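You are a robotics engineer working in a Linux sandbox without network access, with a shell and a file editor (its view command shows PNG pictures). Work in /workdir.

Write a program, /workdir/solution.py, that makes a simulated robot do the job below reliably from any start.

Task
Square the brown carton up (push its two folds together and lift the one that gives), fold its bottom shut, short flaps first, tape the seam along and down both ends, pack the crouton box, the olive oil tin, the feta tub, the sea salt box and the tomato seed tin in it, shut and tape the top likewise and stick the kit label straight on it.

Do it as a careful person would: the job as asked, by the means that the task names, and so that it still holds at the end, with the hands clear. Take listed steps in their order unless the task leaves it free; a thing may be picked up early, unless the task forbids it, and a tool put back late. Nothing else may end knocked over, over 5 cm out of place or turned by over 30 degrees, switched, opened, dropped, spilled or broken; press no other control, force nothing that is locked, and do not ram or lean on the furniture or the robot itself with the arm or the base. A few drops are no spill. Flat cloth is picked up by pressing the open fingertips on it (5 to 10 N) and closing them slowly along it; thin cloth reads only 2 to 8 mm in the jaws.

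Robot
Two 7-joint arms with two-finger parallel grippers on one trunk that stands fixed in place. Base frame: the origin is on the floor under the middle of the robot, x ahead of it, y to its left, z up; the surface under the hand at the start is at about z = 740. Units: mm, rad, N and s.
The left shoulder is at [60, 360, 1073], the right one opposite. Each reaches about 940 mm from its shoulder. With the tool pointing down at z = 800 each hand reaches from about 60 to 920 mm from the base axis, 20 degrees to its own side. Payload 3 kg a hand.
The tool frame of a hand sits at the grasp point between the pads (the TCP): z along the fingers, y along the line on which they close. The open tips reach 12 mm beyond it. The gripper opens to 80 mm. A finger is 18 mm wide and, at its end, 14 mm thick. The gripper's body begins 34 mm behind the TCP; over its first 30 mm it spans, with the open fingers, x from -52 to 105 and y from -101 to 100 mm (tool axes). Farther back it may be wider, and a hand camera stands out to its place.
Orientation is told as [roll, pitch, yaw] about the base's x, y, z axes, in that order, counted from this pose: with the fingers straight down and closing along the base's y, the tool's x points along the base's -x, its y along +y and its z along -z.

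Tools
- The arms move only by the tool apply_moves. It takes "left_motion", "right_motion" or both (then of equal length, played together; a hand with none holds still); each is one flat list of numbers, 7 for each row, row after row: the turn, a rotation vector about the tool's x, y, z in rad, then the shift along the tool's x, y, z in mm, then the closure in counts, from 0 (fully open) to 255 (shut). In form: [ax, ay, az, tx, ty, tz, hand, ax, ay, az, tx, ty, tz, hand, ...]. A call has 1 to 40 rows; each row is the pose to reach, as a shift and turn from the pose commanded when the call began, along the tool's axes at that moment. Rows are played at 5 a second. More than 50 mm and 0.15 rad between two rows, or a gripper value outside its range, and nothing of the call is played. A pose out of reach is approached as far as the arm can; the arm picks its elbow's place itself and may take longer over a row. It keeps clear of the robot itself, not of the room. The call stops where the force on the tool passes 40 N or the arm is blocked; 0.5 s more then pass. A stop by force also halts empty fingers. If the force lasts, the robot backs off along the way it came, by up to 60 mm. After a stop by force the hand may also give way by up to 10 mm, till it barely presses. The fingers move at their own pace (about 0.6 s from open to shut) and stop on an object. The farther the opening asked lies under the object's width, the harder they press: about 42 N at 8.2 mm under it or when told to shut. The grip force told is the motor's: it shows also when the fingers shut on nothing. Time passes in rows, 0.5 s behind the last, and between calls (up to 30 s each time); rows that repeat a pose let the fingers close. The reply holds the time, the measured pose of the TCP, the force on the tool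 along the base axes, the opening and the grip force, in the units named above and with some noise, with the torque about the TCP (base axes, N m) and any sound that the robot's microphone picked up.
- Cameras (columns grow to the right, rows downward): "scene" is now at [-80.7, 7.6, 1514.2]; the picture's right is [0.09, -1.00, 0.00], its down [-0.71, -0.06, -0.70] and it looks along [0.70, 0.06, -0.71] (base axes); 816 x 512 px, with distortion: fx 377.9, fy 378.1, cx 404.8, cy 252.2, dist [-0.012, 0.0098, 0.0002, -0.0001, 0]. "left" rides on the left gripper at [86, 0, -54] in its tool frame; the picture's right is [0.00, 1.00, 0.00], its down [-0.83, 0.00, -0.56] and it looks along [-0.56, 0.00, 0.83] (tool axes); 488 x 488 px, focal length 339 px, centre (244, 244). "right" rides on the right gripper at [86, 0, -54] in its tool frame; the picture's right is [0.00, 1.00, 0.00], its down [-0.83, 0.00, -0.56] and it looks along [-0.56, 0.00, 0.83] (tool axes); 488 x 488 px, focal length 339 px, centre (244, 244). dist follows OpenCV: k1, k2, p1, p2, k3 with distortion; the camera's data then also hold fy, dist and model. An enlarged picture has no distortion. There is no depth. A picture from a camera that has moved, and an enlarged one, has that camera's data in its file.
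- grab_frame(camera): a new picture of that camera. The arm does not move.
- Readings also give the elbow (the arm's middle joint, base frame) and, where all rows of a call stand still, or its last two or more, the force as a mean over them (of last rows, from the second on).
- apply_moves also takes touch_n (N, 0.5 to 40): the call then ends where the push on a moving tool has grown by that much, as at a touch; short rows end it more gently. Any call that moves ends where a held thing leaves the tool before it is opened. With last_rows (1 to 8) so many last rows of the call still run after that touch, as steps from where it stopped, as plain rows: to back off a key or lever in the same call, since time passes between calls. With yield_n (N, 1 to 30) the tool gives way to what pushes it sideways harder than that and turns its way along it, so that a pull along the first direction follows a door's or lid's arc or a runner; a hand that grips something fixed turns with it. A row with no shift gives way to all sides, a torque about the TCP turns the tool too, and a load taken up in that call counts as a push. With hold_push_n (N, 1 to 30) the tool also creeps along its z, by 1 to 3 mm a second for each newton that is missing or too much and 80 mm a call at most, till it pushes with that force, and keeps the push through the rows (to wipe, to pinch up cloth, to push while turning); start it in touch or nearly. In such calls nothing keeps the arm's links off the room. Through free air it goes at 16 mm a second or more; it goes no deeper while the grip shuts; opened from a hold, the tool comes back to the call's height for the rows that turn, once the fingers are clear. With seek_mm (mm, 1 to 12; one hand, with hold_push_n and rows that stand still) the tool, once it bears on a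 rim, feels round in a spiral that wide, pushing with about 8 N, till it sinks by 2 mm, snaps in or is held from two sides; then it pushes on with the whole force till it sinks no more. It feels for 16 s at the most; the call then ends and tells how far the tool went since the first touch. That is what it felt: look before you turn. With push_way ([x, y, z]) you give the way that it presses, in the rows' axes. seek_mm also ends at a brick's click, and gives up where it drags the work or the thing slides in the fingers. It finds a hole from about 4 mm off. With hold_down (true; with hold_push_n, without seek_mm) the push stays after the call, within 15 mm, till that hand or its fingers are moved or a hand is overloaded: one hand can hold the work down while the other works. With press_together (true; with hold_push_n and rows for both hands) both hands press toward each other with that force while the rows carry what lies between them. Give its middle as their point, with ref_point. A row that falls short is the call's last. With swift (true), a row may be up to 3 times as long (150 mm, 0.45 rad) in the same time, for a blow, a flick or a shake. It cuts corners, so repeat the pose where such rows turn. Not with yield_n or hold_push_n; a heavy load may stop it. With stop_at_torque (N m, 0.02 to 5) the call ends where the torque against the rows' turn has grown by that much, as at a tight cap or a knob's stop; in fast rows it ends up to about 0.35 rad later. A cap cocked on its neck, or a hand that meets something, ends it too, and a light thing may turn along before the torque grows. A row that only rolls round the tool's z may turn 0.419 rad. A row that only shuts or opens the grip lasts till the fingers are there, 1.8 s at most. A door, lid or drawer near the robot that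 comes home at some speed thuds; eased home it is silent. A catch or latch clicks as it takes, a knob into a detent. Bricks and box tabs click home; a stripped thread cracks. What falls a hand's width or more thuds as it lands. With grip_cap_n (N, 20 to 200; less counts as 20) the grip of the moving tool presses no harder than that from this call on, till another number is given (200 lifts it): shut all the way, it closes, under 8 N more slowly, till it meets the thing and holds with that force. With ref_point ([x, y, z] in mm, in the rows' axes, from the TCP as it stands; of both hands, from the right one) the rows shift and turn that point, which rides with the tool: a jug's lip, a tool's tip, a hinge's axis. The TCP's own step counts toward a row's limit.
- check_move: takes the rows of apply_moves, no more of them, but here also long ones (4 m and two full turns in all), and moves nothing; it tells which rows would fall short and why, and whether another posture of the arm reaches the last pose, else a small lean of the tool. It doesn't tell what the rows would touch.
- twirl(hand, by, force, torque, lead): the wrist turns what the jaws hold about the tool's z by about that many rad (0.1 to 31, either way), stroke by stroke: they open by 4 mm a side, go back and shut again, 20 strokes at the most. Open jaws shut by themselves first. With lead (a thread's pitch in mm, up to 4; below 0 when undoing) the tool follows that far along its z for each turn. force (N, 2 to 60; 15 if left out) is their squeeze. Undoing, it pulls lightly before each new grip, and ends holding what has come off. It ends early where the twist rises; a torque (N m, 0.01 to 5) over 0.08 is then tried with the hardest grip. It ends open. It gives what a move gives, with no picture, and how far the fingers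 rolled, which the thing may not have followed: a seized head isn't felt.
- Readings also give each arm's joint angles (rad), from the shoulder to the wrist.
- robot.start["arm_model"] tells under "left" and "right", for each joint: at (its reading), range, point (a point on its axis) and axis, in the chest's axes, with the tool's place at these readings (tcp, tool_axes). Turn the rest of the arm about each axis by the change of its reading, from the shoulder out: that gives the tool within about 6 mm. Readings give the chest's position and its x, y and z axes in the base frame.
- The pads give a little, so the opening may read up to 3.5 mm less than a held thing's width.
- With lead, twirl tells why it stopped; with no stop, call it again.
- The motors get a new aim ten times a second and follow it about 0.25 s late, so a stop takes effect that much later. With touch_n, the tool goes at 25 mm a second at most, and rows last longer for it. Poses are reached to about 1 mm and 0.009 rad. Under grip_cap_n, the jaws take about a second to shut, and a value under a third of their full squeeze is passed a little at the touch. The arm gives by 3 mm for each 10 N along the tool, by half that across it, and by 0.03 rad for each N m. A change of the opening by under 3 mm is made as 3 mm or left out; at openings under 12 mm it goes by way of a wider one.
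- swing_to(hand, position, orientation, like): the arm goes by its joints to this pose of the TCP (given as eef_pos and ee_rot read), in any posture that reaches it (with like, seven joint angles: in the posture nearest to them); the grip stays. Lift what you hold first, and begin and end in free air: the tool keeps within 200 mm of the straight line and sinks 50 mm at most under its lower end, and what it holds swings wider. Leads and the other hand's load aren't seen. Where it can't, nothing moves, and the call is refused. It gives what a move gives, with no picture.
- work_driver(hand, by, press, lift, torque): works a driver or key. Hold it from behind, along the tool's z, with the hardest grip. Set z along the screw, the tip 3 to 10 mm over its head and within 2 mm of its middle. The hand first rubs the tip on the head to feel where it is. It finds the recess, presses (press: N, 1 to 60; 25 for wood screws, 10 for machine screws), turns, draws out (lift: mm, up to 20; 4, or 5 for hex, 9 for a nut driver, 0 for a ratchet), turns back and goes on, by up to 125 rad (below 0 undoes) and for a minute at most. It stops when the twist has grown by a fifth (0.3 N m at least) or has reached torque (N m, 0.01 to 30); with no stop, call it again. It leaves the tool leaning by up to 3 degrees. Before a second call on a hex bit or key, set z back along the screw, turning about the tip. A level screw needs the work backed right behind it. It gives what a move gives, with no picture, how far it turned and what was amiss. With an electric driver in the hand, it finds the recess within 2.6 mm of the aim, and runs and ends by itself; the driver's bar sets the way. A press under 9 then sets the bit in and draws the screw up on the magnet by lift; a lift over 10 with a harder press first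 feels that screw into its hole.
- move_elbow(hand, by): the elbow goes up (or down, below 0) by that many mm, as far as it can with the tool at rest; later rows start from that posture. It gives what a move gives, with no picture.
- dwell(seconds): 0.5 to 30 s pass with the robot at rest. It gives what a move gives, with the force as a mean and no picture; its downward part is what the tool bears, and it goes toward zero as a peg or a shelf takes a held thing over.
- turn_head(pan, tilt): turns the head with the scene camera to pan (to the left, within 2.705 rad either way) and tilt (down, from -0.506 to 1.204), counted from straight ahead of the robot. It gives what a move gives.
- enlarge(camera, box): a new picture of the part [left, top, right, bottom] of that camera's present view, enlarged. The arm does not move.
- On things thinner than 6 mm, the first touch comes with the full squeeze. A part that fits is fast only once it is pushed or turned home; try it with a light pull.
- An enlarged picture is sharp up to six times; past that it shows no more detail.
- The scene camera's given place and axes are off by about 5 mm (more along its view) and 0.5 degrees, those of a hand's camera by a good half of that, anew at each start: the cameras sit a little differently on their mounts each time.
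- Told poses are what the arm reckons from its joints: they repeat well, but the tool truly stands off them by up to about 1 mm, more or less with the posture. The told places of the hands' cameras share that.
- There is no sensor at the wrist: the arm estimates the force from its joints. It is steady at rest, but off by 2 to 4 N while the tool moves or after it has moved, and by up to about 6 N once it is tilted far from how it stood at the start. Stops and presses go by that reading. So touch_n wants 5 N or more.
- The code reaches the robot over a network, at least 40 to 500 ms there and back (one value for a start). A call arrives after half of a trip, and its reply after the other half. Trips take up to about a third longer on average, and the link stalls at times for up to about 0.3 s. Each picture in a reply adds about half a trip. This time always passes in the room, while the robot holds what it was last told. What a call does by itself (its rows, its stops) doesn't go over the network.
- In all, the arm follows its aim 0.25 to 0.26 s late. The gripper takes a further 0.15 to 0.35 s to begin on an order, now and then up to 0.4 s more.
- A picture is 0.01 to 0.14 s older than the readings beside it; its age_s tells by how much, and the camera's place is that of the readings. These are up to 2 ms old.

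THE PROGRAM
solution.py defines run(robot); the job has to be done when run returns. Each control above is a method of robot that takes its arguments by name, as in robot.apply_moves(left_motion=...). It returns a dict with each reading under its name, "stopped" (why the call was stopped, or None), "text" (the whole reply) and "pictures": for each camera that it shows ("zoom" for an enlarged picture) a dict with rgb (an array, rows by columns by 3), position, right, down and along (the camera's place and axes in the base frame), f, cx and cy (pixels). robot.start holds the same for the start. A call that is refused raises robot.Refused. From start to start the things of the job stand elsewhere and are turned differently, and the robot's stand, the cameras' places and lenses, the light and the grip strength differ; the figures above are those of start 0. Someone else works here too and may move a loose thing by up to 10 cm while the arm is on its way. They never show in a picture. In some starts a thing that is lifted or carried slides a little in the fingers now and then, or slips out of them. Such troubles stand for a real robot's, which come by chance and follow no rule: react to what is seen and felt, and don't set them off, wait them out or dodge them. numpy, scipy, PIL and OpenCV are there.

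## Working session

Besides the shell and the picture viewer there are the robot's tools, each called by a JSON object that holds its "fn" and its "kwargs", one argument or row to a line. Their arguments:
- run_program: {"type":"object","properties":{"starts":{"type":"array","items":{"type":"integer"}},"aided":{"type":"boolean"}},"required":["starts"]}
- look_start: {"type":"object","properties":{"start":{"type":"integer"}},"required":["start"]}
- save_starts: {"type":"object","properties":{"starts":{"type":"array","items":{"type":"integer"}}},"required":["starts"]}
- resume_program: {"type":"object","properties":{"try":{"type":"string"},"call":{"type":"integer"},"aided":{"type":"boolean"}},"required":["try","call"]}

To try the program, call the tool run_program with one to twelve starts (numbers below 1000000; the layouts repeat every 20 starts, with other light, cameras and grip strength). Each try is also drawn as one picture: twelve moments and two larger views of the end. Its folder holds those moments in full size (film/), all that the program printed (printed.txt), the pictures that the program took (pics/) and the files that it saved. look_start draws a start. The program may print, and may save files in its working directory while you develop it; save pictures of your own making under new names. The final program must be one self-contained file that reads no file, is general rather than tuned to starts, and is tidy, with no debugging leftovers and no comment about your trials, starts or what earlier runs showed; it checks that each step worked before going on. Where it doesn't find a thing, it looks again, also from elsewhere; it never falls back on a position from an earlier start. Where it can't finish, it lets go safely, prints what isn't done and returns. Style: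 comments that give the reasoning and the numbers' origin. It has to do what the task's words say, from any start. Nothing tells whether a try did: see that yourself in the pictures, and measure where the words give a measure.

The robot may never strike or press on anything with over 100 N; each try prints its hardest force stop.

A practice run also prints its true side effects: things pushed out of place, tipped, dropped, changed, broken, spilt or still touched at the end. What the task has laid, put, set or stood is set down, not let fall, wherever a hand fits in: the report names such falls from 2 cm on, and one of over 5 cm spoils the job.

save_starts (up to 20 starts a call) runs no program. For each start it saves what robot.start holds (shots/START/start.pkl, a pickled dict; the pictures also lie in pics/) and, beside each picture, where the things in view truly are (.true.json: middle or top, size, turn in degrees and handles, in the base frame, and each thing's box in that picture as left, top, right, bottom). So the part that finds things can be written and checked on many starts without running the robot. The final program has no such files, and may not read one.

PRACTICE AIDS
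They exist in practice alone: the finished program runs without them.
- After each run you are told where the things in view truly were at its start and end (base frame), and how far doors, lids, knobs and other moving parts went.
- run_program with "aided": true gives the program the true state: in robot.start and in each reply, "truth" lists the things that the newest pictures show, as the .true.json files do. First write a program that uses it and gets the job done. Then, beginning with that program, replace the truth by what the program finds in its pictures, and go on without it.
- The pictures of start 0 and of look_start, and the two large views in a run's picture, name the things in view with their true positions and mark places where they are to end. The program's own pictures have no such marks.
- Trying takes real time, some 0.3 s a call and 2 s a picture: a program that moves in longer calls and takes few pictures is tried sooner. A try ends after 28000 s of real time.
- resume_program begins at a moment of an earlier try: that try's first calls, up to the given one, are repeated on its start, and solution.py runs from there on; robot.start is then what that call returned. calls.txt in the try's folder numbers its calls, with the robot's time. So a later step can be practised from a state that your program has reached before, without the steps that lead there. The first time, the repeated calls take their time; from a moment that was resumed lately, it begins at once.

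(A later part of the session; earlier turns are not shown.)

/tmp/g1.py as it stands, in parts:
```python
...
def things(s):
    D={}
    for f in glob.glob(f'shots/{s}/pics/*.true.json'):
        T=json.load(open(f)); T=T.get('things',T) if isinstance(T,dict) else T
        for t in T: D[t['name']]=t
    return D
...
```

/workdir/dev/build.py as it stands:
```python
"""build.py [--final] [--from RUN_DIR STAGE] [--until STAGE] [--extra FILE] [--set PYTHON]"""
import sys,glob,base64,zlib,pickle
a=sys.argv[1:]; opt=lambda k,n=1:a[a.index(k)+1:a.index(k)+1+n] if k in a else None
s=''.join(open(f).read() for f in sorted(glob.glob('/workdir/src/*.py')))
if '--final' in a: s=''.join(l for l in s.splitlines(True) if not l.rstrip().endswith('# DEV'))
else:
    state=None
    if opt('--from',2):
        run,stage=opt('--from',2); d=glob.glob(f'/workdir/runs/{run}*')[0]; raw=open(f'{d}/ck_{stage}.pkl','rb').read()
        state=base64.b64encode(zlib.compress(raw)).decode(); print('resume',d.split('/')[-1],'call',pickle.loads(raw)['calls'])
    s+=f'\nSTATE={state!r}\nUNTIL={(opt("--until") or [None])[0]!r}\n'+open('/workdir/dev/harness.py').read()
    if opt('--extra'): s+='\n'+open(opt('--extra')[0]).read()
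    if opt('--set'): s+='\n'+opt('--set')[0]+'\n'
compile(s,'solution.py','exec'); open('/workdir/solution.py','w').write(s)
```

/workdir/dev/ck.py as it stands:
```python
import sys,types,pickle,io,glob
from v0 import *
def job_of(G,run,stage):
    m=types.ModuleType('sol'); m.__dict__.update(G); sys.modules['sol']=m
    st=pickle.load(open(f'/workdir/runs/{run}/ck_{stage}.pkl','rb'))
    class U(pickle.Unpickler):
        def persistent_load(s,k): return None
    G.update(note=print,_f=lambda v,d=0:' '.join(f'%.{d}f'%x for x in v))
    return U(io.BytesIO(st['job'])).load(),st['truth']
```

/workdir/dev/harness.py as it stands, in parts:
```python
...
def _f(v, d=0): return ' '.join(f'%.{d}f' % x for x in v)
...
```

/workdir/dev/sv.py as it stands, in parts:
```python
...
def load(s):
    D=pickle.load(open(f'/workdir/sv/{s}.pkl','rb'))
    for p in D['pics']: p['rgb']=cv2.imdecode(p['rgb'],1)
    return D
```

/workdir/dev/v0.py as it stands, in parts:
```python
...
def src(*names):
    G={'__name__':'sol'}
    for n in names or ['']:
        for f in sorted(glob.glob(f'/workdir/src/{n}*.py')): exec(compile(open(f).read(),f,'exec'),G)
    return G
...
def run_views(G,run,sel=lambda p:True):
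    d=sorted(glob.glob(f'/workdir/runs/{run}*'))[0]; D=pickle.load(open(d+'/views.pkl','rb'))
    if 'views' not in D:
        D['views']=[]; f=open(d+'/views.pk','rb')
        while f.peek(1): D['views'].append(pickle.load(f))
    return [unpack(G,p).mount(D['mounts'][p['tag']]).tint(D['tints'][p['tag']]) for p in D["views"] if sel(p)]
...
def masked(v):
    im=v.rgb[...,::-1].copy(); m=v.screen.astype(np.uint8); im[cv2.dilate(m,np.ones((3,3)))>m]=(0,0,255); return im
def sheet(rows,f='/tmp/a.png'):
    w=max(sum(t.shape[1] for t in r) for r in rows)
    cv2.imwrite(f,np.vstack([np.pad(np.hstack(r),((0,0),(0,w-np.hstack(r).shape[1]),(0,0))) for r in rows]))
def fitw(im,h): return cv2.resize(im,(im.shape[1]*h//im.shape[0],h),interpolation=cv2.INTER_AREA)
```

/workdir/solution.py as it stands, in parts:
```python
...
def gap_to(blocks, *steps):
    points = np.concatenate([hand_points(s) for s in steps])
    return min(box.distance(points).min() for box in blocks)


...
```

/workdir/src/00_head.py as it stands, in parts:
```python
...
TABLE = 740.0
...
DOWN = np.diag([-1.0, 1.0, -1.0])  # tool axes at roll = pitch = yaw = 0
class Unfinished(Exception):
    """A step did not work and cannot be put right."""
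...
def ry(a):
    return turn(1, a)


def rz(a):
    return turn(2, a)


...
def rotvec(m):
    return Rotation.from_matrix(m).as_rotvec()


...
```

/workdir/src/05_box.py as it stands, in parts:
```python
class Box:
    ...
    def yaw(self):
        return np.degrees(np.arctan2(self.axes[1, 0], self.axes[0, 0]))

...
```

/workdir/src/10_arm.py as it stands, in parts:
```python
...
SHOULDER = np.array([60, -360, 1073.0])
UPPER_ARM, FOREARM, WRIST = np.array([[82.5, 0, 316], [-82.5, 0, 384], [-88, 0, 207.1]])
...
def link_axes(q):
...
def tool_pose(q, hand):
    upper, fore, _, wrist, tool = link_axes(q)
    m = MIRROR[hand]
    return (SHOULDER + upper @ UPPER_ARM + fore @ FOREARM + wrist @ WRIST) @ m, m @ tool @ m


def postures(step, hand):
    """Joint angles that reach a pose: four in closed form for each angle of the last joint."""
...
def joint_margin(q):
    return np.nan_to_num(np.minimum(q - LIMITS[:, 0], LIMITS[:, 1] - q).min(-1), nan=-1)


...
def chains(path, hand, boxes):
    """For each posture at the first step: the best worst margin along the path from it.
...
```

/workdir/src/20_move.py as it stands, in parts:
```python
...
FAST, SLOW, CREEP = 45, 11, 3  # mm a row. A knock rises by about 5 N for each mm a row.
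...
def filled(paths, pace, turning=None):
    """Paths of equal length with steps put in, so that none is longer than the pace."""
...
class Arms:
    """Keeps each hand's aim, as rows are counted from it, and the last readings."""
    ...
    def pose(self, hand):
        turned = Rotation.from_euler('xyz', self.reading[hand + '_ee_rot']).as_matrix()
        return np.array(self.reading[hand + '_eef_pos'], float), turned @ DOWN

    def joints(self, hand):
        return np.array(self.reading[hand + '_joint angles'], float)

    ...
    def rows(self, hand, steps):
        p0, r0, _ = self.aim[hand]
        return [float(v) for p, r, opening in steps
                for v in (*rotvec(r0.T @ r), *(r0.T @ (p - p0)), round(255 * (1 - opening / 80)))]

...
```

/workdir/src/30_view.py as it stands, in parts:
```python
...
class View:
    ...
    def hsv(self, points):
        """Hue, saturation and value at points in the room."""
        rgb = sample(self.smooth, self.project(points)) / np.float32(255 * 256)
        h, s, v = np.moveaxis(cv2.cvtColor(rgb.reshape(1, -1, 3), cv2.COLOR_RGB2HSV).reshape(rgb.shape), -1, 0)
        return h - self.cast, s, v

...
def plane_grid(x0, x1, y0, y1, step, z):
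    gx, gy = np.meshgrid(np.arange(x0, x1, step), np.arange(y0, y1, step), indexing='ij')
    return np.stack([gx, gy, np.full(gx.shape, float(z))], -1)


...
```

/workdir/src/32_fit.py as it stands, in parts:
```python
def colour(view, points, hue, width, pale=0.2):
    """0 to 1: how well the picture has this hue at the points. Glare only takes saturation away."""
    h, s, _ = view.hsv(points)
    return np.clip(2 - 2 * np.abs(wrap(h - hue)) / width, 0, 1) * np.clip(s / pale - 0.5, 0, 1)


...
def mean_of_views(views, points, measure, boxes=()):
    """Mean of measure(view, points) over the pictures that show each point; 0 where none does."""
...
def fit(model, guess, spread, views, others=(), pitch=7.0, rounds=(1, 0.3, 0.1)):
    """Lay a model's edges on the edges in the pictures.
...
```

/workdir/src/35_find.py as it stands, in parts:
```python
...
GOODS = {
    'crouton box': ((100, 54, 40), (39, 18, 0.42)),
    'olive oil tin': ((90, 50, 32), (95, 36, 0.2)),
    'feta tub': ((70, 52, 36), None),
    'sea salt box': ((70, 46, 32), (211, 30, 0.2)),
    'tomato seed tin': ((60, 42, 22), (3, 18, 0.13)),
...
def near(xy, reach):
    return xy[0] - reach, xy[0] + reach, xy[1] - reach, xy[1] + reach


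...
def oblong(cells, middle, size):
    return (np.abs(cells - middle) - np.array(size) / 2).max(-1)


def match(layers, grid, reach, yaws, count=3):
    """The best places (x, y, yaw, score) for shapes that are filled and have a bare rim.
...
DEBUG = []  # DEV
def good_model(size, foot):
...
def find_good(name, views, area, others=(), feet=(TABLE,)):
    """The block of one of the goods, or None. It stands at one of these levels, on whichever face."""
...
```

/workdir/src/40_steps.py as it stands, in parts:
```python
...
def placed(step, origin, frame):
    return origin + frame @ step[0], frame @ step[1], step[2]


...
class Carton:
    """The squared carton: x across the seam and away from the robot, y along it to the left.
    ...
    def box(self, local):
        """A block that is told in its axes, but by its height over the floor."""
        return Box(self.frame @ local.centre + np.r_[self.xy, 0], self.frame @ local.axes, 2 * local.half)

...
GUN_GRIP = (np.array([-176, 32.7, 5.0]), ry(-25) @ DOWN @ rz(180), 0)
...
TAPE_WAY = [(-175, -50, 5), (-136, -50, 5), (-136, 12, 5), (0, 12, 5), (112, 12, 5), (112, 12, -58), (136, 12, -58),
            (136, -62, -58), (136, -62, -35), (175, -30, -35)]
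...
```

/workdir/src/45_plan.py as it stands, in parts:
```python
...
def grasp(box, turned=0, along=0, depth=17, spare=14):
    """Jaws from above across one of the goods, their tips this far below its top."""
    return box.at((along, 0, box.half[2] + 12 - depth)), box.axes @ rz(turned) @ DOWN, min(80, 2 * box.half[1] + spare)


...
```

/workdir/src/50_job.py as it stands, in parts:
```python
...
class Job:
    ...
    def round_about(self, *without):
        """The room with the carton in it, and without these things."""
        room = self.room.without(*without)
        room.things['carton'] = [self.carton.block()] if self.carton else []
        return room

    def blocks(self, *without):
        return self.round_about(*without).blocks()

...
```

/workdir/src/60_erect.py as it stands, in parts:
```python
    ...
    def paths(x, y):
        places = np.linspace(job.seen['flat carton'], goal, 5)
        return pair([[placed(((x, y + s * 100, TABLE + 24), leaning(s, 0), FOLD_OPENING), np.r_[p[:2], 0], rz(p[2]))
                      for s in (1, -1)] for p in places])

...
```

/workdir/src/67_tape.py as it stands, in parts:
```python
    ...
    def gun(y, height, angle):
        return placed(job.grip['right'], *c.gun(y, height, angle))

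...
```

```bash
cd /workdir && sed -n '227p' runs/077_start10/calls.txt | cut -c1-300; grep -n -i "short" runs/077_start10/log.txt | head -3; dev/lg 077_start14 345 372 170 | tail -32; grep -E "^# (packed|lowered)" runs/077_start{0,7,6,11,12}/log.txt | grep -E "salt|tomato|level 79|level 80|level 82" | cut -c10-150
```

```text
227 385.7 s apply_moves
345 hand<look<draw_out<pick<put_in<attempt<pack<attempt 
346 scene<look<draw_out<pick<put_in<attempt<pack<attempt 
347 swing<go<draw_out<pick<put_in<attempt<pack<attempt t606 l:491 351 861 F 1 1 1 o12 r:380 -540 1100 F 0 -2 -1 o80
348 go<draw_out<pick<put_in<attempt<pack<attempt t607 l:492 350 863 F 1 1 0 o12 r:380 -540 1100 F 0 -2 -1 o80
349 hand<look<draw_out<pick<put_in<attempt<pack<attempt 
350 swing<go<draw_out<pick<put_in<attempt<pack<attempt t609 l:498 380 862 F 0 -0 0 o12 r:380 -540 1100 F 0 -1 -2 o80
351 go<draw_out<pick<put_in<attempt<pack<attempt t610 l:498 381 862 F 0 -0 0 o12 r:380 -540 1100 F 0 -1 -2 o80
352 hand<look<draw_out<pick<put_in<attempt<pack<attempt 
353 scene<look<draw_out<pick<put_in<attempt<pack<attempt 
354 ease<lift<find_again<look<draw_out<pick<put_in<attempt<pack<attempt t614 l:498 380 1030 F 0 -0 -0 o12 r:380 -541 1100 F 1 -1 -1 o80
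355 swing<go<stand_by<find_again<look<draw_out<pick<put_in<attempt<pack<attempt t616 l:380 541 1100 F -0 -1 0 o12 r:380 -540 1100 F 0 -0 -1 o80
356 go<stand_by<find_again<look<draw_out<pick<put_in<attempt<pack<attempt t617 l:380 539 1100 F -1 -1 1 o80 r:380 -541 1100 F -0 -0 -0 o80
357 swing<go<stand_by<find_again<look<draw_out<pick<put_in<attempt<pack<attempt t618 l:380 540 1100 F -1 -1 1 o80 r:380 -541 1100 F 0 -0 -0 o80
358 go<stand_by<find_again<look<draw_out<pick<put_in<attempt<pack<attempt t619 l:380 539 1100 F -1 -1 2 o80 r:380 -540 1100 F -0 -1 -1 o80
359 scene<overview<find_again<look<draw_out<pick<put_in<attempt<pack<attempt 
360 scene<overview<find_again<look<draw_out<pick<put_in<attempt<pack<attempt 
361 scene<overview<find_again<look<draw_out<pick<put_in<attempt<pack<attempt 
362 hand<find_again<look<draw_out<pick<put_in<attempt<pack<attempt 
363 hand<find_again<look<draw_out<pick<put_in<attempt<pack<attempt 
364 swing<go<draw_out<pick<put_in<attempt<pack<attempt t623 l:482 438 982 F 0 0 0 o80 r:379 -540 1100 F -1 -1 -1 o80
365 swing<go<draw_out<pick<put_in<attempt<pack<attempt t625 l:493 350 861 F 0 1 0 o80 r:380 -540 1100 F -1 -1 -3 o80
366 go<draw_out<pick<put_in<attempt<pack<attempt t627 l:493 351 863 F 1 -1 0 o12 r:380 -540 1100 F -1 -1 -3 o80
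367 hand<look<draw_out<pick<put_in<attempt<pack<attempt 
368 swing<go<draw_out<pick<put_in<attempt<pack<attempt t629 l:498 381 862 F -0 -1 0 o12 r:380 -540 1100 F -1 -1 -2 o80
369 go<draw_out<pick<put_in<attempt<pack<attempt t630 l:497 380 862 F -1 -1 1 o12 r:380 -540 1100 F -1 -1 -2 o80
370 hand<look<draw_out<pick<put_in<attempt<pack<attempt 
371 scene<look<draw_out<pick<put_in<attempt<pack<attempt 
# FAILED in pack call 371 Unfinished('cannot pick up the crouton box') ['attempt:1612', 'pack:2309', 'attempt:1612', 'put_in:2294', 'pick:1833']
372 film 
start0/log.txt:# packed sea salt box 8 0 780 90 70 true 26 -1 796 -180 0
start0/log.txt:# packed tomato seed tin 24 -1 826 1 22 true 23 -1 823 -180 0
start7/log.txt:# packed sea salt box 12 -4 829 -1 32 true 28 0 796 -1 0
start6/log.txt:# packed sea salt box 24 2 797 0 32 true 24 1 796 0 0
start6/log.txt:# lowered level 829.2 572.5 10.4 829.1 1 -1 -1 0.5 0.6 0.1 1.9 -0.1 0.7 0.3
start6/log.txt:# packed tomato seed tin 22 -0 824 1 22 true 24 1 823 -180 0
start11/log.txt:# lowered level 808.0 554.4 -48.4 808.3 0 -0 -0 0.7 0.7 0.0 1.8 -0.0 0.6 1.1
start11/log.txt:# packed sea salt box 25 1 797 -0 32 true 25 0 796 0 0
start11/log.txt:# lowered level 829.3 554.7 -48.2 829.3 1 1 0 0.5 0.5 0.1 2.1 -0.1 0.6 0.2
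start11/log.txt:# packed tomato seed tin 25 -1 824 0 22 true 25 -1 823 0 0
start12/log.txt:# packed sea salt box 29 -1 797 -0 32 true 28 -0 796 -180 0
start12/log.txt:# lowered level 829.9 634.1 -8.4 830.4 -2 0 0 0.5 0.7 0.1 1.7 -0.1 0.7 0.2
start12/log.txt:# packed tomato seed tin 26 -1 824 1 22 true 28 -1 823 0 0
```

View /workdir/runs/077_start15/f0220_fail.png

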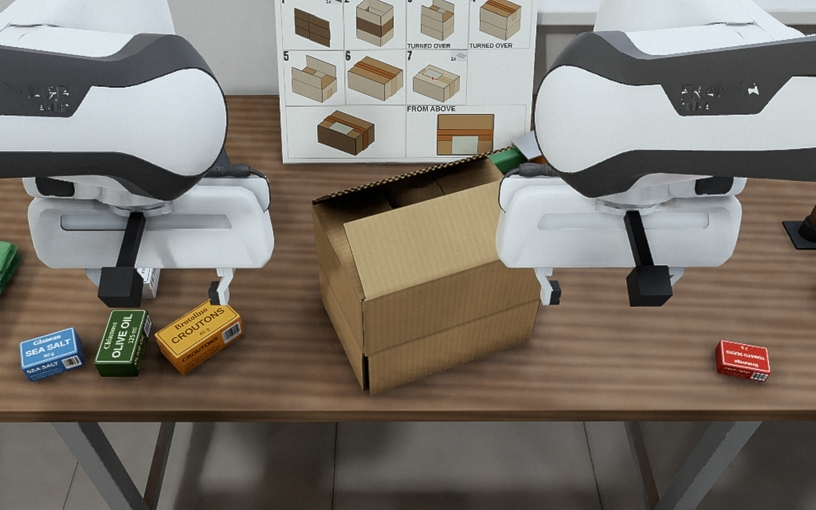

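```bash
cd /workdir && grep -n -E "\[tape|left the tool" runs/077_start15/log.txt | sed 's/<attempt<tape<tape_bottom<attempt//' | cut -c1-260 | head; ./py dev/odd.py 077 | cut -c1-220 | head -50
```

```text
11:10 move<survey<attempt t11.4 l:430 330 1079 F 2 -3 -1 o80 r:430 -330 1080 F 1 1 -2 o80 [tape at 651 -345 769 y2 t0]
175:163 move<nudge<take_gun<lay_tape t322.7 l:466 116 1088 F -0 -1 -0 o80 r:616 -364 804 F -2 2 -7 o22 [tape INr 30 -17 19 -55 0 -20 y1 t0]
181:169 swing<travel<go<come_to_carton<lay_tape t339.7 l:466 115 1088 F 1 -2 -1 o80 r:643 -272 1015 F -3 1 -5 o0 heard: thud STOP stopped (right hand): the held thing left the tool; the commanded pose is now the measured one
182:# AGAIN lay_tape (right hand): the held thing left the tool ['lay_tape:2102', 'come_to_carton:1718', 'go:1630', 'travel:498', '<genexpr>:498', 'swing:480']
221:208 swing<travel<go<search<find_again<take_gun<lay_tape t403.6 l:680 330 1049 F 1 -1 -1 o80 r:680 -330 1050 F 0 1 -1 o80 [tape at 855 -261 767 y-68 t175]
== 077_start0
  47 hand<look<square_up brown at 609 111 742 y-84 t0 d36
  606 move<jaws<take_label<lay_label<stick_label kit at 735 392 846 y-123 t55 d28
  607 move<take_label<lay_label<stick_label kit at 739 390 919 y-123 t59 d73
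  608 move<ease<take_label<lay_label<stick_label kit at 680 427 929 y-123 t58 d70
== 077_start4
  47 hand<look<square_up brown at 467 5 742 y-99 t0 d48
  FAILED in tape_bottom call 453 Unfinished('the tape does not hold all along') ['attempt:1612', 'tape_bottom:2187', 'tape:2183']
== 077_start6
  62 hand<look<square_up brown at 446 91 742 y-81 t0 d21
  AGAIN turn_upright no posture of the right arm fits ['turn_upright:2210', 'go:1630', 'travel:489']
  401 swing<come_to_carton<lower_in<put_in<pack oil INl 1 -0 15 y43 t9 d4
  682 move<jaws<take_label<lay_label<stick_label kit at 687 324 845 y-115 t53 d26
  683 move<take_label<lay_label<stick_label kit at 689 323 920 y-115 t59 d75
  684 move<ease<take_label<lay_label<stick_label kit at 626 352 930 y-115 t57 d70
== 077_start7
  65 hand<look<square_up brown at 483 162 742 y-81 t0 d50
  317 swing<pick<put_in<pack crouton at 442 407 760 y0 t0 d68
  318 move<pick<put_in<pack crouton at 445 388 760 y0 t0 d19
  335 swing<come_to_carton<lower_in<put_in<pack crouton INl -2 -0 18 y-155 t0 d4
  365 swing<come_to_carton<lower_in<put_in<pack oil INl 0 1 17 y149 t20 d6
  FAILED in pack call 453 Unfinished('the sea salt box stands too high in the carton') ['attempt:1612', 'pack:2309', 'attempt:1612', 'put_in:2302']
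== 077_start10
  AGAIN lay_tape out of reach ['lay_tape:2139', 'move:425']
  AGAIN lay_tape out of reach ['lay_tape:2142', 'move:425']
  AGAIN lay_tape out of reach ['lay_tape:2139', 'move:425']
  AGAIN lay_tape out of reach ['lay_tape:2139', 'move:425']
  AGAIN lay_tape out of reach ['lay_tape:2142', 'move:425']
  FAILED in tape_bottom call 368 Unfinished('out of reach') ['attempt:1612', 'tape_bottom:2187', 'tape:2177', 'attempt:1616']
== 077_start11
  47 hand<look<square_up brown at 412 85 742 y-97 t0 d21
  603 move<jaws<take_label<lay_label<stick_label kit at 546 350 844 y-90 t51 d25
  604 move<take_label<lay_label<stick_label kit at 548 350 922 y-90 t59 d78
  605 move<ease<take_label<lay_label<stick_label kit at 479 350 931 y-90 t58 d70
== 077_start12
  377 move<lower_in<put_in<pack feta INl -1 0 17 y-155 t0 d4
  620 move<jaws<take_label<lay_label<stick_label kit at 759 300 830 y-90 t1 d11
  620 move<jaws<take_label<lay_label<stick_label stopped in row 1 (left hand): the force on the tool passed its limit
  AGAIN lay_label row 1 (left hand): the force on the tool passed its limit at 40 N (the readings ['lay_label:2346', 'take_label:2329', 'jaws:429', 'move:425']
  633 move<jaws<take_label<lay_label<stick_label kit at 746 300 845 y-91 t52 d25
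  634 move<take_label<lay_label<stick_label kit at 748 299 918 y-91 t59 d73
  635 move<ease<take_label<lay_label<stick_label kit at 679 301 928 y-91 t58 d70
== 077_start13
  35 move<ease<lift<pick<set_aside<make_room<squa crouton INl -0 -0 21 y36 t0 d6
  AGAIN lay_tape out of reach ['lay_tape:2142', 'move:425']
  AGAIN lay_tape out of reach ['lay_tape:2142', 'move:425']
  267 move<lay_tape<tape<tape_bottom brown at 475 -106 904 y-68 t90 d52
  268 move<lay_tape<tape<tape_bottom brown at 503 -185 876 y-69 t90 d88
  AGAIN lay_tape out of reach ['lay_tape:2142', 'move:425']
  270 move<ease<withdraw<tape<tape_bottom tape at 522 -56 1096 y-49 t92 d41
```

```bash
cd /workdir && cat > /tmp/t1.py <<'EOF'
from ck import *
G=src(); globals().update(G)
V=run_views(G,'077_start14',lambda p:p['call'] in (345,349,352,353))
V+=run_views(G,'077_start7',lambda p:p['stage']=='pack')[-2:-1]+run_views(G,'077_start15',lambda p:p['stage']=='tape_bottom')[-4:-3]
print([(v.camera,v.info['call']) for v in V])
sheet([[fitw(masked(v),330) for v in V[:3]],[fitw(masked(v),330) for v in V[3:]]])
job,T=job_of(G,'077_start14','pack')
name='crouton box'; box=job.seen[name]; print(box.centre,box.yaw(),T[name]['centre'])
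for n,b in job.round_about(name).things.items(): print(n,b[-1].centre.round(), round(b[-1].yaw()), [round(gap_to(b,grasp(box,t))) for t in (0,180)])
EOF
./py /tmp/t1.py
```

```text
[('left', 345), ('left', 349), ('left', 352), ('scene', 353), ('left', 452), ('left', 210)]
[440.88370193 298.91751986 760.        ] 77.23880093494947 [441.0, 299.0, 760.0]
kit label [606. 363. 778.] -8 [13, 13]
olive oil tin [364. 484. 756.] 16 [113, 91]
sea salt box [502. 473. 756.] 176 [113, 70]
tomato seed tin [ 386. -515.  751.] 0 [690, 741]
leaflet [885.  26. 847.] 3 [230, 230]
tape gun [ 502. -325.  742.] -10 [453, 501]
feta tub [643. 179. 758.] 129 [99, 99]
carton [571. -61. 837.] 25 [160, 174]
```

View /tmp/a.png

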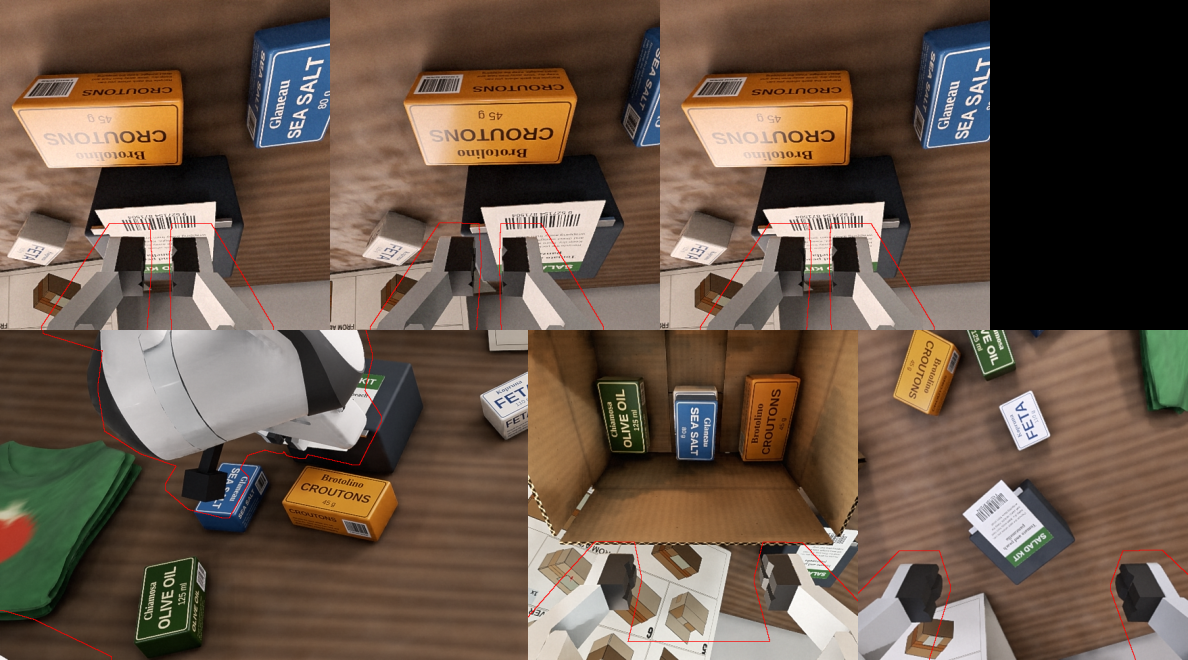

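```bash
cd /workdir && cat > /tmp/t1.py <<'EOF'
from ck import *
G=src(); globals().update(G)
V=run_views(G,'077_start14',lambda p:p['call'] in (345,349,352,353))
job,T=job_of(G,'077_start14','pack')
name='crouton box'; t=V[1].info['truth'][name]; print(t['centre'],t['yaw'])
row=[]
for vs in ([V[1]],[V[2]],V[2:]):
    size=GOODS[name][0]
    grid=plane_grid(*near(t['centre'],85),4.0,TABLE+40); im=mean_of_views(vs,grid,lambda v,p:colour(v,p,*GOODS[name][1]),job.blocks(name))
    pl=match([(im, lambda c: oblong(c, 0, size[:2]))], grid, np.hypot(*size[:2]) / 2, np.arange(0, 180, 10), 5); print(np.round(pl,2))
    DEBUG[:]=[0]; b=find_good(name,vs,near(t['centre'],85),job.blocks(name)); print(b and (b.centre.round(),round(b.yaw()),b.half*2),np.round(DEBUG[1:],2).tolist())
    x,q=fit(good_model(size,TABLE),(*t['centre'][:2],t['yaw']),(1,1,1),vs); print('true',x.round(),q)
    row.append(fitw(cv2.cvtColor((im*255).astype(np.uint8),cv2.COLOR_GRAY2BGR),200))
h,s,v=V[1].hsv(np.array(t['centre'])+20*Z+np.outer(np.linspace(-45,45,10),rz(t['yaw'])@X)); print(h.round(),s.round(2),v.round(2))
sheet([row])
EOF
./py /tmp/t1.py; dev/lg 077_start12 616 622 200; dev/lg 077_start6 1 9999 200 | grep -B12 -A6 "AGAIN turn" | cut -c1-150 | grep -E "^#"
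```

```text
[491.0, 350.0, 760.0] -103.0
[[4.90e+02 3.69e+02 8.00e+01 5.60e-01]
 [4.78e+02 3.17e+02 7.00e+01 1.90e-01]
 [5.06e+02 4.17e+02 7.00e+01 1.90e-01]]
(array([498., 380., 760.]), 77, array([100.,  54.,  40.])) [[0.52, 0.56], [0.36, 0.56], [0.43, 0.19], [0.27, 0.19], [0.38, 0.19], [0.32, 0.19], [0.42, 0.51], [0.33, 0.51], [0.33, 0.26], [0.27, 0.26], [0.25, 0.15], [0.29, 0.15], [0.32, 0.6], [0.26, 0.6]]
true [ 491.  350. -103.] 0.7408315914541598
[[4.74e+02 3.73e+02 1.70e+02 5.00e-01]
 [5.18e+02 3.97e+02 5.00e+01 2.60e-01]
 [5.14e+02 3.41e+02 1.10e+02 1.50e-01]]
None [[0.39, 0.5], [0.47, 0.5], [0.27, 0.26], [0.28, 0.26], [0.28, 0.15], [0.29, 0.15], [0.45, 0.49], [0.3, 0.49], [0.32, 0.21], [0.3, 0.21], [0.31, 0.49], [0.28, 0.49], [0.42, 0.2], [0.27, 0.2]]
true [ 491.  351. -103.] 0.7235173887302301
[[4.90e+02 3.61e+02 8.00e+01 4.20e-01]
 [5.06e+02 4.09e+02 7.00e+01 2.40e-01]
 [4.58e+02 2.93e+02 0.00e+00 2.00e-01]
 [4.54e+02 3.97e+02 1.60e+02 1.90e-01]]
(array([492., 350., 760.]), 78, array([100.,  54.,  40.])) [[0.73, 0.42], [0.38, 0.42], [0.45, 0.24], [0.37, 0.24], [0.16, 0.2], [0.22, 0.2], [0.2, 0.19], [0.3, 0.19]]
true [ 492.  350. -102.] 0.7279427972488225
[34. 33. 35. 34. 35. 26. 36. 26. 24. 27.] [0.85 0.84 0.81 0.79 0.74 0.71 0.64 0.36 0.21 0.24] [0.78 0.81 0.83 0.83 0.84 0.38 0.88 0.61 0.89 0.94]
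616 go<take_label<lay_label<attempt<stick_label<attempt t1014 l:650 300 924 F 0 0 -1 o28 r:379 -540 1100 F -0 -1 -0 o80
617 hand<look<take_label<lay_label<attempt<stick_label<attempt 
618 take_label<lay_label<attempt<stick_label<attempt t1016 l:679 300 839 F 1 1 -1 o28 r:379 -540 1100 F -0 -0 -0 o80
619 take_label<lay_label<attempt<stick_label<attempt t1020 l:709 300 834 F -0 0 -2 o28 r:379 -540 1100 F -1 -0 -0 o80 [kit at 754 300 820 y-90 t0 d5]
620 jaws<take_label<lay_label<attempt<stick_label<attempt t1021 l:712 300 839 F 2 1 -1 o0 r:379 -540 1100 F -1 0 -1 o80 STOP stopped in row 1 (left hand): the force on the tool passed its limit at 40 
# AGAIN lay_label stopped in row 1 (left hand): the force on the tool passed its limit at 40 N (the readings ['lay_label:2346', 'take_label:2329', 'jaws:429', 'move:425']
621 withdraw<attempt<stick_label<attempt t1023 l:712 300 839 F 2 2 -0 o0 r:379 -540 1100 F -1 0 -1 o80
622 jaws<let_go<withdraw<attempt<stick_label<attempt t1025 l:712 300 838 F 2 -0 -2 o14 r:379 -540 1100 F -1 0 -1 o80 [kit at 756 300 827 y-90 t0 d4]
# AGAIN turn_upright no posture of the right arm fits ['turn_upright:2210', 'go:1630', 'travel:489']
```

```bash
cd /workdir && cat > /tmp/x1.py <<'EOF'
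_mv = Arms.move
def _move(self, pace=SLOW, rest=1, touch=None, cap=None, **paths):
    try: r = _mv(self, pace, rest, touch, cap, **paths)
    except Stopped as e:
        if 'reach' in str(e):
            h = list(paths)[0]; print('SHORT', _f(self.joints(h), 2), '|', self.reading['text'][:400])
            st = filled([[self.aim[h]] + list(paths[h])], 40)[0][1:]
            print(self.robot.check_move(**{h + '_motion': self.rows(h, st)})['text'][:700]); raise Unfinished('test')
        raise
    if 'right' in paths and len(self.load['right']) and pace > 3: print(_P.calls, _f(self.pose('right')[0]), _f(self.joints('right'), 2))
    return r
Arms.move = _move
EOF
./py dev/build.py --from 077_start10 tape_bottom --until turn_upright --extra /tmp/x1.py
```

```text
resume 077_start10 call 188
```

{"fn": "resume_program", "kwargs": {
  "try": "077_start10",
  "call": 188,
  "aided": true
}}

```text
start 10: the program ran to its end; ended at 387 s after 42 calls; force stops 0; side effects: kit gun is still touched; picture: runs/078_start10/film.png
truly, at the start (base frame, mm): brown carton middle [741.0, -154.0, 742.0], turned -90.0 degrees; crouton box middle [746.0, 221.0, 760.0], turned -165.0 degrees; brown carton inside top [696.0, -155.0, 828.0], turned -90.0 degrees; olive oil tin middle [519.0, 145.0, 756.0], turned -6.0 degrees; feta tub middle [544.0, -26.0, 758.0], turned -50.0 degrees; sea salt box middle [631.0, 261.0, 756.0], turned 43.0 degrees; tomato seed tin middle [497.0, -309.0, 751.0], turned 132.0 degrees; kit label middle [774.0, 77.0, 815.0], turned -104.0 degrees; brown carton back bottom flap middle [648.0, -325.0, 752.0], turned to 0.0 degrees (shut 90.0, open 0.0); brown carton right bottom flap middle [652.0, -360.0, 745.0], turned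 to -0.0 degrees (shut 90.0, open 0.0); brown carton front bottom flap middle [647.0, -155.0, 742.0], turned to 0.0 degrees (shut 90.0, open 0.0); brown carton left bottom flap middle [651.0, -120.0, 749.0], turned to 0.0 degrees (shut 90.0, open 0.0); folded green t-shirt middle [616.0, 435.0, 771.0], turned -89.0 degrees; brown carton back wall middle [742.0, -324.0, 752.0], turned to 178.0 degrees (shut 90.0, open 0.0); label feeder middle [799.0, 71.0, 777.0], turned -104.0 degrees; folded green t-shirt middle [619.0, 440.0, 750.0], turned -91.0 degrees
truly, at the end (base frame, mm): brown carton middle [488.0, -181.0, 876.0], turned -73.0 degrees; crouton box middle [746.0, 221.0, 760.0], turned -165.0 degrees; brown carton inside top [571.0, -156.0, 921.0], turned -73.0 degrees; olive oil tin middle [519.0, 145.0, 756.0], turned -6.0 degrees; feta tub middle [520.0, 249.0, 758.0], turned -51.0 degrees; sea salt box middle [631.0, 261.0, 756.0], turned 43.0 degrees; tomato seed tin middle [521.0, -511.0, 751.0], turned 72.0 degrees; kit label middle [774.0, 77.0, 815.0], turned -104.0 degrees; green tape gun middle [563.0, -142.0, 1076.0], turned 108.0 degrees; brown carton front bottom flap middle [529.0, -168.0, 927.0], turned to 90.3 degrees (shut 90.0, open 0.0); brown carton back bottom flap middle [613.0, -143.0, 927.0], turned to 90.3 degrees (shut 90.0, open 0.0); brown carton left bottom flap middle [548.0, -80.0, 923.0], turned to 90.0 degrees (shut 90.0, open 0.0); brown carton right bottom flap middle [594.0, -231.0, 923.0], turned to 90.0 degrees (shut 90.0, open 0.0); brown carton left wall middle [536.0, -39.0, 876.0], turned to 89.9 degrees (shut 90.0, open 0.0); brown carton back wall middle [654.0, -130.0, 876.0], turned to 90.1 degrees (shut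 90.0, open 0.0); brown carton right wall middle [606.0, -272.0, 876.0], turned to 89.9 degrees (shut 90.0, open 0.0)
truly, parts that move: brown carton back bottom flap turns from 90 (shut) to 0 (open) degrees: 0 at the start, -0.6 to 90.3 on the way, 90.3 at the end; brown carton right bottom flap turns from 90 (shut) to 0 (open) degrees: -0 at the start, -0.1 to 100.3 on the way, 90 at the end; brown carton front bottom flap turns from 90 (shut) to 0 (open) degrees: 0 at the start, -0.4 to 90.3 on the way, 90.3 at the end; brown carton left bottom flap turns from 90 (shut) to 0 (open) degrees: 0 at the start, 0 to 101 on the way, 90 at the end; brown carton back wall turns from 90 (shut) to 0 (open) degrees: 178 at the start, 45 to 178 on the way, 90.1 at the end; brown carton left wall turns from 90 (shut) to 0 (open) degrees: 2 at the start, 2 to 135 on the way, 89.9 at the end; brown carton left top flap turns from 90 (shut) to 0 (open) degrees: 0 at the start, 0 to 0 on the way, 0 at the end; brown carton front top flap turns from 90 (shut) to 0 (open) degrees: 0 at the start, -2.4 to 0.4 on the way, -0.5 at the end
196 673 -502 804 -0.22 0.61 -0.09 2.12 -0.64 -0.04 -2.40
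197 672 -502 885 -0.37 0.42 0.09 2.19 -0.54 0.12 -2.54
203 632 -371 1183 -1.98 0.49 1.80 2.38 -1.20 -0.19 0.64
216 629 -366 1057 -1.46 0.43 1.29 2.58 -0.50 -0.57 -0.08
217 621 -341 1057 -1.51 0.59 1.52 2.64 -0.04 -0.57 -0.54
221 608 -305 1112 -1.75 0.49 1.89 2.66 0.10 -0.47 -0.47
222 583 -223 1113 -1.72 0.34 2.07 2.69 0.28 -0.56 -0.39
SHORT -2.26 0.12 2.84 2.67 0.43 -0.58 -0.18 | time: 386.1
left_eef_pos: [379.9, 540.1, 1099.9]
left_ee_rot: [-0.005, 0.002, 0.003]
left_ft_force: [0.2, 0.3, -0.9]
left_torque: [0.09, 0.16, -0.13]
left_opening: 80.1
left_finger_force: 0.1
left_joint angles: [-0.55, -0.585, 0.031, 2.559, 0.023, 1.171, -0.531]
left_elbow: [-29.0, 303.0, 1381.9]
right_eef_pos: [553.6, -129.3, 1112.8]
right_ee_rot: [0.236, -1.121, 0.086]
right_ft_force: [0.4, -0.9
right hand would fall short: row 1 (row 1: joint 3, 6 at its end (1 is at the shoulder); short by 27.0 mm and 0.017 rad; another posture of the arm reaches the last pose)
FAILED in tape_bottom call 229 Unfinished('test') ['attempt:1612', 'tape_bottom:2187', 'tape:2177', 'attempt:1612', 'lay_tape:2139', '_move:2512']
calls 230 refused 0 t 386.1 wall 114
```

```bash
cd /workdir && cat > /tmp/t1.py <<'EOF'
from ck import *
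G=src(); globals().update(G)
np.set_printoptions(precision=2,suppress=True,linewidth=200)
c=Carton((571,-156),17,True)
for way in [(-175,80,5),(-136,-50,5),(-105,9,5),(0,9,5),(112,9,5),(112,24,-58),(136,-62,-58)]:
    q=postures(placed(GUN_GRIP,*c.gun(*way)),'right'); q=q[q[:,1]>0]; m=joint_margin(q); e=SHOULDER+link_axes(q)[0]@UPPER_ARM
    o=np.argsort(-m); print(way, 'n',len(q))
    for i in o[[0,len(o)//8,len(o)//4,len(o)//2]]: print('   ',q[i],'m%.2f'%m[i],e[i].round())
for p in [(571,-156,17),(570,-120,20),(550,-60,15),(530,-60,20),(610,-20,25)]:
  for bu in (True,False):
    c=Carton(p[:2],p[2],bu); out=[]
    for lean in (25,32,40):
        g=(GUN_GRIP[0],ry(-lean)@DOWN@rz(180),0)
        path=filled([[placed(g,*c.gun(*w)) for w in TAPE_WAY]],60,0.25)[0]
        q,m=chains(path,'right',()); out.append(round(m.max(),2))
    print(p,bu,out)
EOF
./py /tmp/t1.py
```

```text
(-175, 80, 5) n 147
    [-1.82  0.93  1.78  2.32 -1.67  0.2   0.86] m0.72 [  79. -616. 1275.]
    [-1.93  0.55  2.16  2.35  1.34 -0.16 -1.66] m0.42 [  80. -502. 1366.]
    [-1.99  0.51  1.83  2.43 -0.98 -0.19  0.42] m0.39 [  77. -518. 1359.]
    [-2.01  0.56  2.05  2.53  0.14 -0.19 -0.58] m0.39 [  69. -514. 1361.]
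(-136, -50, 5) n 81
    [ 1.85  0.46 -1.85  2.46  2.28  0.67 -2.02] m0.58 [ 103. -222. 1366.]
    [ 1.76  0.69 -1.78  2.5   2.3   0.83 -1.86] m0.54 [ 104. -161. 1328.]
    [-1.66  1.25  1.58  2.4  -2.34  0.42  1.22] m0.48 [ 117. -665. 1174.]
    [ 1.63  1.39 -1.73  2.57  2.48  1.28 -1.42] m0.34 [ 123.  -47. 1144.]
(-105, 9, 5) n 117
    [-1.69  0.98  1.73  2.39 -2.21  0.32  1.38] m0.65 [ 110. -623. 1260.]
    [ 2.3   0.38 -2.2   2.43  2.16  0.45 -1.94] m0.56 [  61. -261. 1384.]
    [-1.72  0.77  1.73  2.34 -2.35  0.17  1.66] m0.42 [ 109. -581. 1308.]
    [-1.99  0.32  2.15  2.26  2.69  0.05 -2.9 ] m0.17 [ 100. -440. 1387.]
(0, 9, 5) n 76
    [ 2.26  0.66 -1.95  2.46  2.28  0.44 -1.7 ] m0.58 [  10. -179. 1340.]
    [-1.55  1.01  1.83  2.49 -2.25  0.58  1.54] m0.54 [ 146. -614. 1259.]
    [-1.56  0.96  1.84  2.48 -2.25  0.54  1.58] m0.50 [ 142. -606. 1272.]
    [ 2.01  1.43 -1.84  2.57  2.3   1.   -1.14] m0.30 [   1.  -46. 1139.]
(112, 9, 5) n 89
    [ 2.27  1.13 -1.76  2.44  2.21  0.52 -1.14] m0.59 [ -58.  -95. 1222.]
    [ 2.34  0.75 -1.78  2.36  2.35  0.25 -1.54] m0.51 [ -24. -158. 1316.]
    [-1.27  1.02  1.88  2.51 -2.23  0.87  1.66] m0.42 [ 212. -582. 1259.]
    [-1.42  0.66  1.95  2.46 -2.21  0.59  1.9 ] m0.18 [ 162. -517. 1341.]
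(112, 24, -58) n 83
    [ 0.05  0.2   1.01  2.21 -1.82  1.21  1.22] m0.83 [ 161. -285. 1374.]
    [ 2.32  0.65 -1.51  2.21 -1.32  0.51  1.22] m0.54 [ -15. -160. 1321.]
    [ 2.35  1.1  -1.62  2.3  -0.66  0.17  0.82] m0.51 [ -77. -103. 1221.]
    [-0.33  1.21  1.65  2.3  -2.49  1.97  0.82] m0.37 [ 364. -376. 1191.]
(136, -62, -58) n 71
    [ 0.12  0.54  1.03  2.18 -2.02  1.48  1.3 ] m0.78 [ 250. -267. 1321.]
    [ 2.06  0.63 -1.13  2.15 -1.45  0.67  1.42] m0.66 [  26. -136. 1308.]
    [ 2.27  1.18 -1.45  2.23 -0.74  0.21  1.06] m0.55 [ -68.  -81. 1185.]
    [ 2.31  1.4  -1.43  2.28  0.01  0.13  0.5 ] m0.33 [ -91.  -74. 1116.]
(571, -156, 17) True [np.float64(0.51), np.float64(0.56), np.float64(0.59)]
(571, -156, 17) False [np.float64(0.27), np.float64(0.47), np.float64(0.56)]
(570, -120, 20) True [np.float64(0.5), np.float64(0.59), np.float64(0.63)]
(570, -120, 20) False [np.float64(0.27), np.float64(0.47), np.float64(0.58)]
(550, -60, 15) True [np.float64(0.42), np.float64(0.5), np.float64(0.58)]
(550, -60, 15) False [np.float64(0.16), np.float64(0.37), np.float64(0.49)]
(530, -60, 20) True [np.float64(0.44), np.float64(0.54), np.float64(0.58)]
(530, -60, 20) False [np.float64(0.19), np.float64(0.4), np.float64(0.5)]
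(610, -20, 25) True [np.float64(0.51), np.float64(0.62), np.float64(0.77)]
(610, -20, 25) False [np.float64(0.28), np.float64(0.5), np.float64(0.62)]
```

```bash
cd /workdir && cat > /tmp/t1.py <<'EOF'
from ck import *
G=src(); globals().update(G)
np.set_printoptions(precision=2,suppress=True,linewidth=200)
Q=np.array([[-1.98,0.49,1.80,2.38,-1.20,-0.19,0.64],[-1.46,0.43,1.29,2.58,-0.50,-0.57,-0.08],[-1.51,0.59,1.52,2.64,-0.04,-0.57,-0.54],[-1.75,0.49,1.89,2.66,0.10,-0.47,-0.47],[-1.72,0.34,2.07,2.69,0.28,-0.56,-0.39]])
Q0=np.array([[-0.22,0.61,-0.09,2.12,-0.64,-0.04,-2.40],[-0.37,0.42,0.09,2.19,-0.54,0.12,-2.54]])
def err(q,s):
    p,r=tool_pose(q,'right'); return np.r_[(s[0]-p)/1000,rotvec(s[1]@r.T)]
def sim(q,goal):
    s0=(*tool_pose(q,'right'),0); q=q.copy()
    for s in filled([[s0,goal]],3)[0][1:]:
        for _ in range(2):
            e=err(q,s); J=np.stack([(e-err(q+1e-5*d,s))/1e-5 for d in np.eye(7)],1); q=q+np.linalg.pinv(J)@e
    return q
for S in (Q,Q0):
  for a,b in zip(S,S[1:]): print('pinv',sim(a,(*tool_pose(b,'right'),0)),'real',b)
EOF
./py /tmp/t1.py
```

```text
pinv [-1.34  0.33  1.12  2.55 -0.65 -0.62  0.12] real [-1.46  0.43  1.29  2.58 -0.5  -0.57 -0.08]
pinv [-1.42  0.37  1.3   2.61 -0.43 -0.61 -0.07] real [-1.51  0.59  1.52  2.64 -0.04 -0.57 -0.54]
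pinv [-1.76  0.48  1.89  2.66  0.07 -0.47 -0.44] real [-1.75  0.49  1.89  2.66  0.1  -0.47 -0.47]
pinv [-1.73  0.34  2.07  2.69  0.27 -0.56 -0.38] real [-1.72  0.34  2.07  2.69  0.28 -0.56 -0.39]
pinv [-0.39  0.42  0.11  2.19 -0.56  0.12 -2.52] real [-0.37  0.42  0.09  2.19 -0.54  0.12 -2.54]
```

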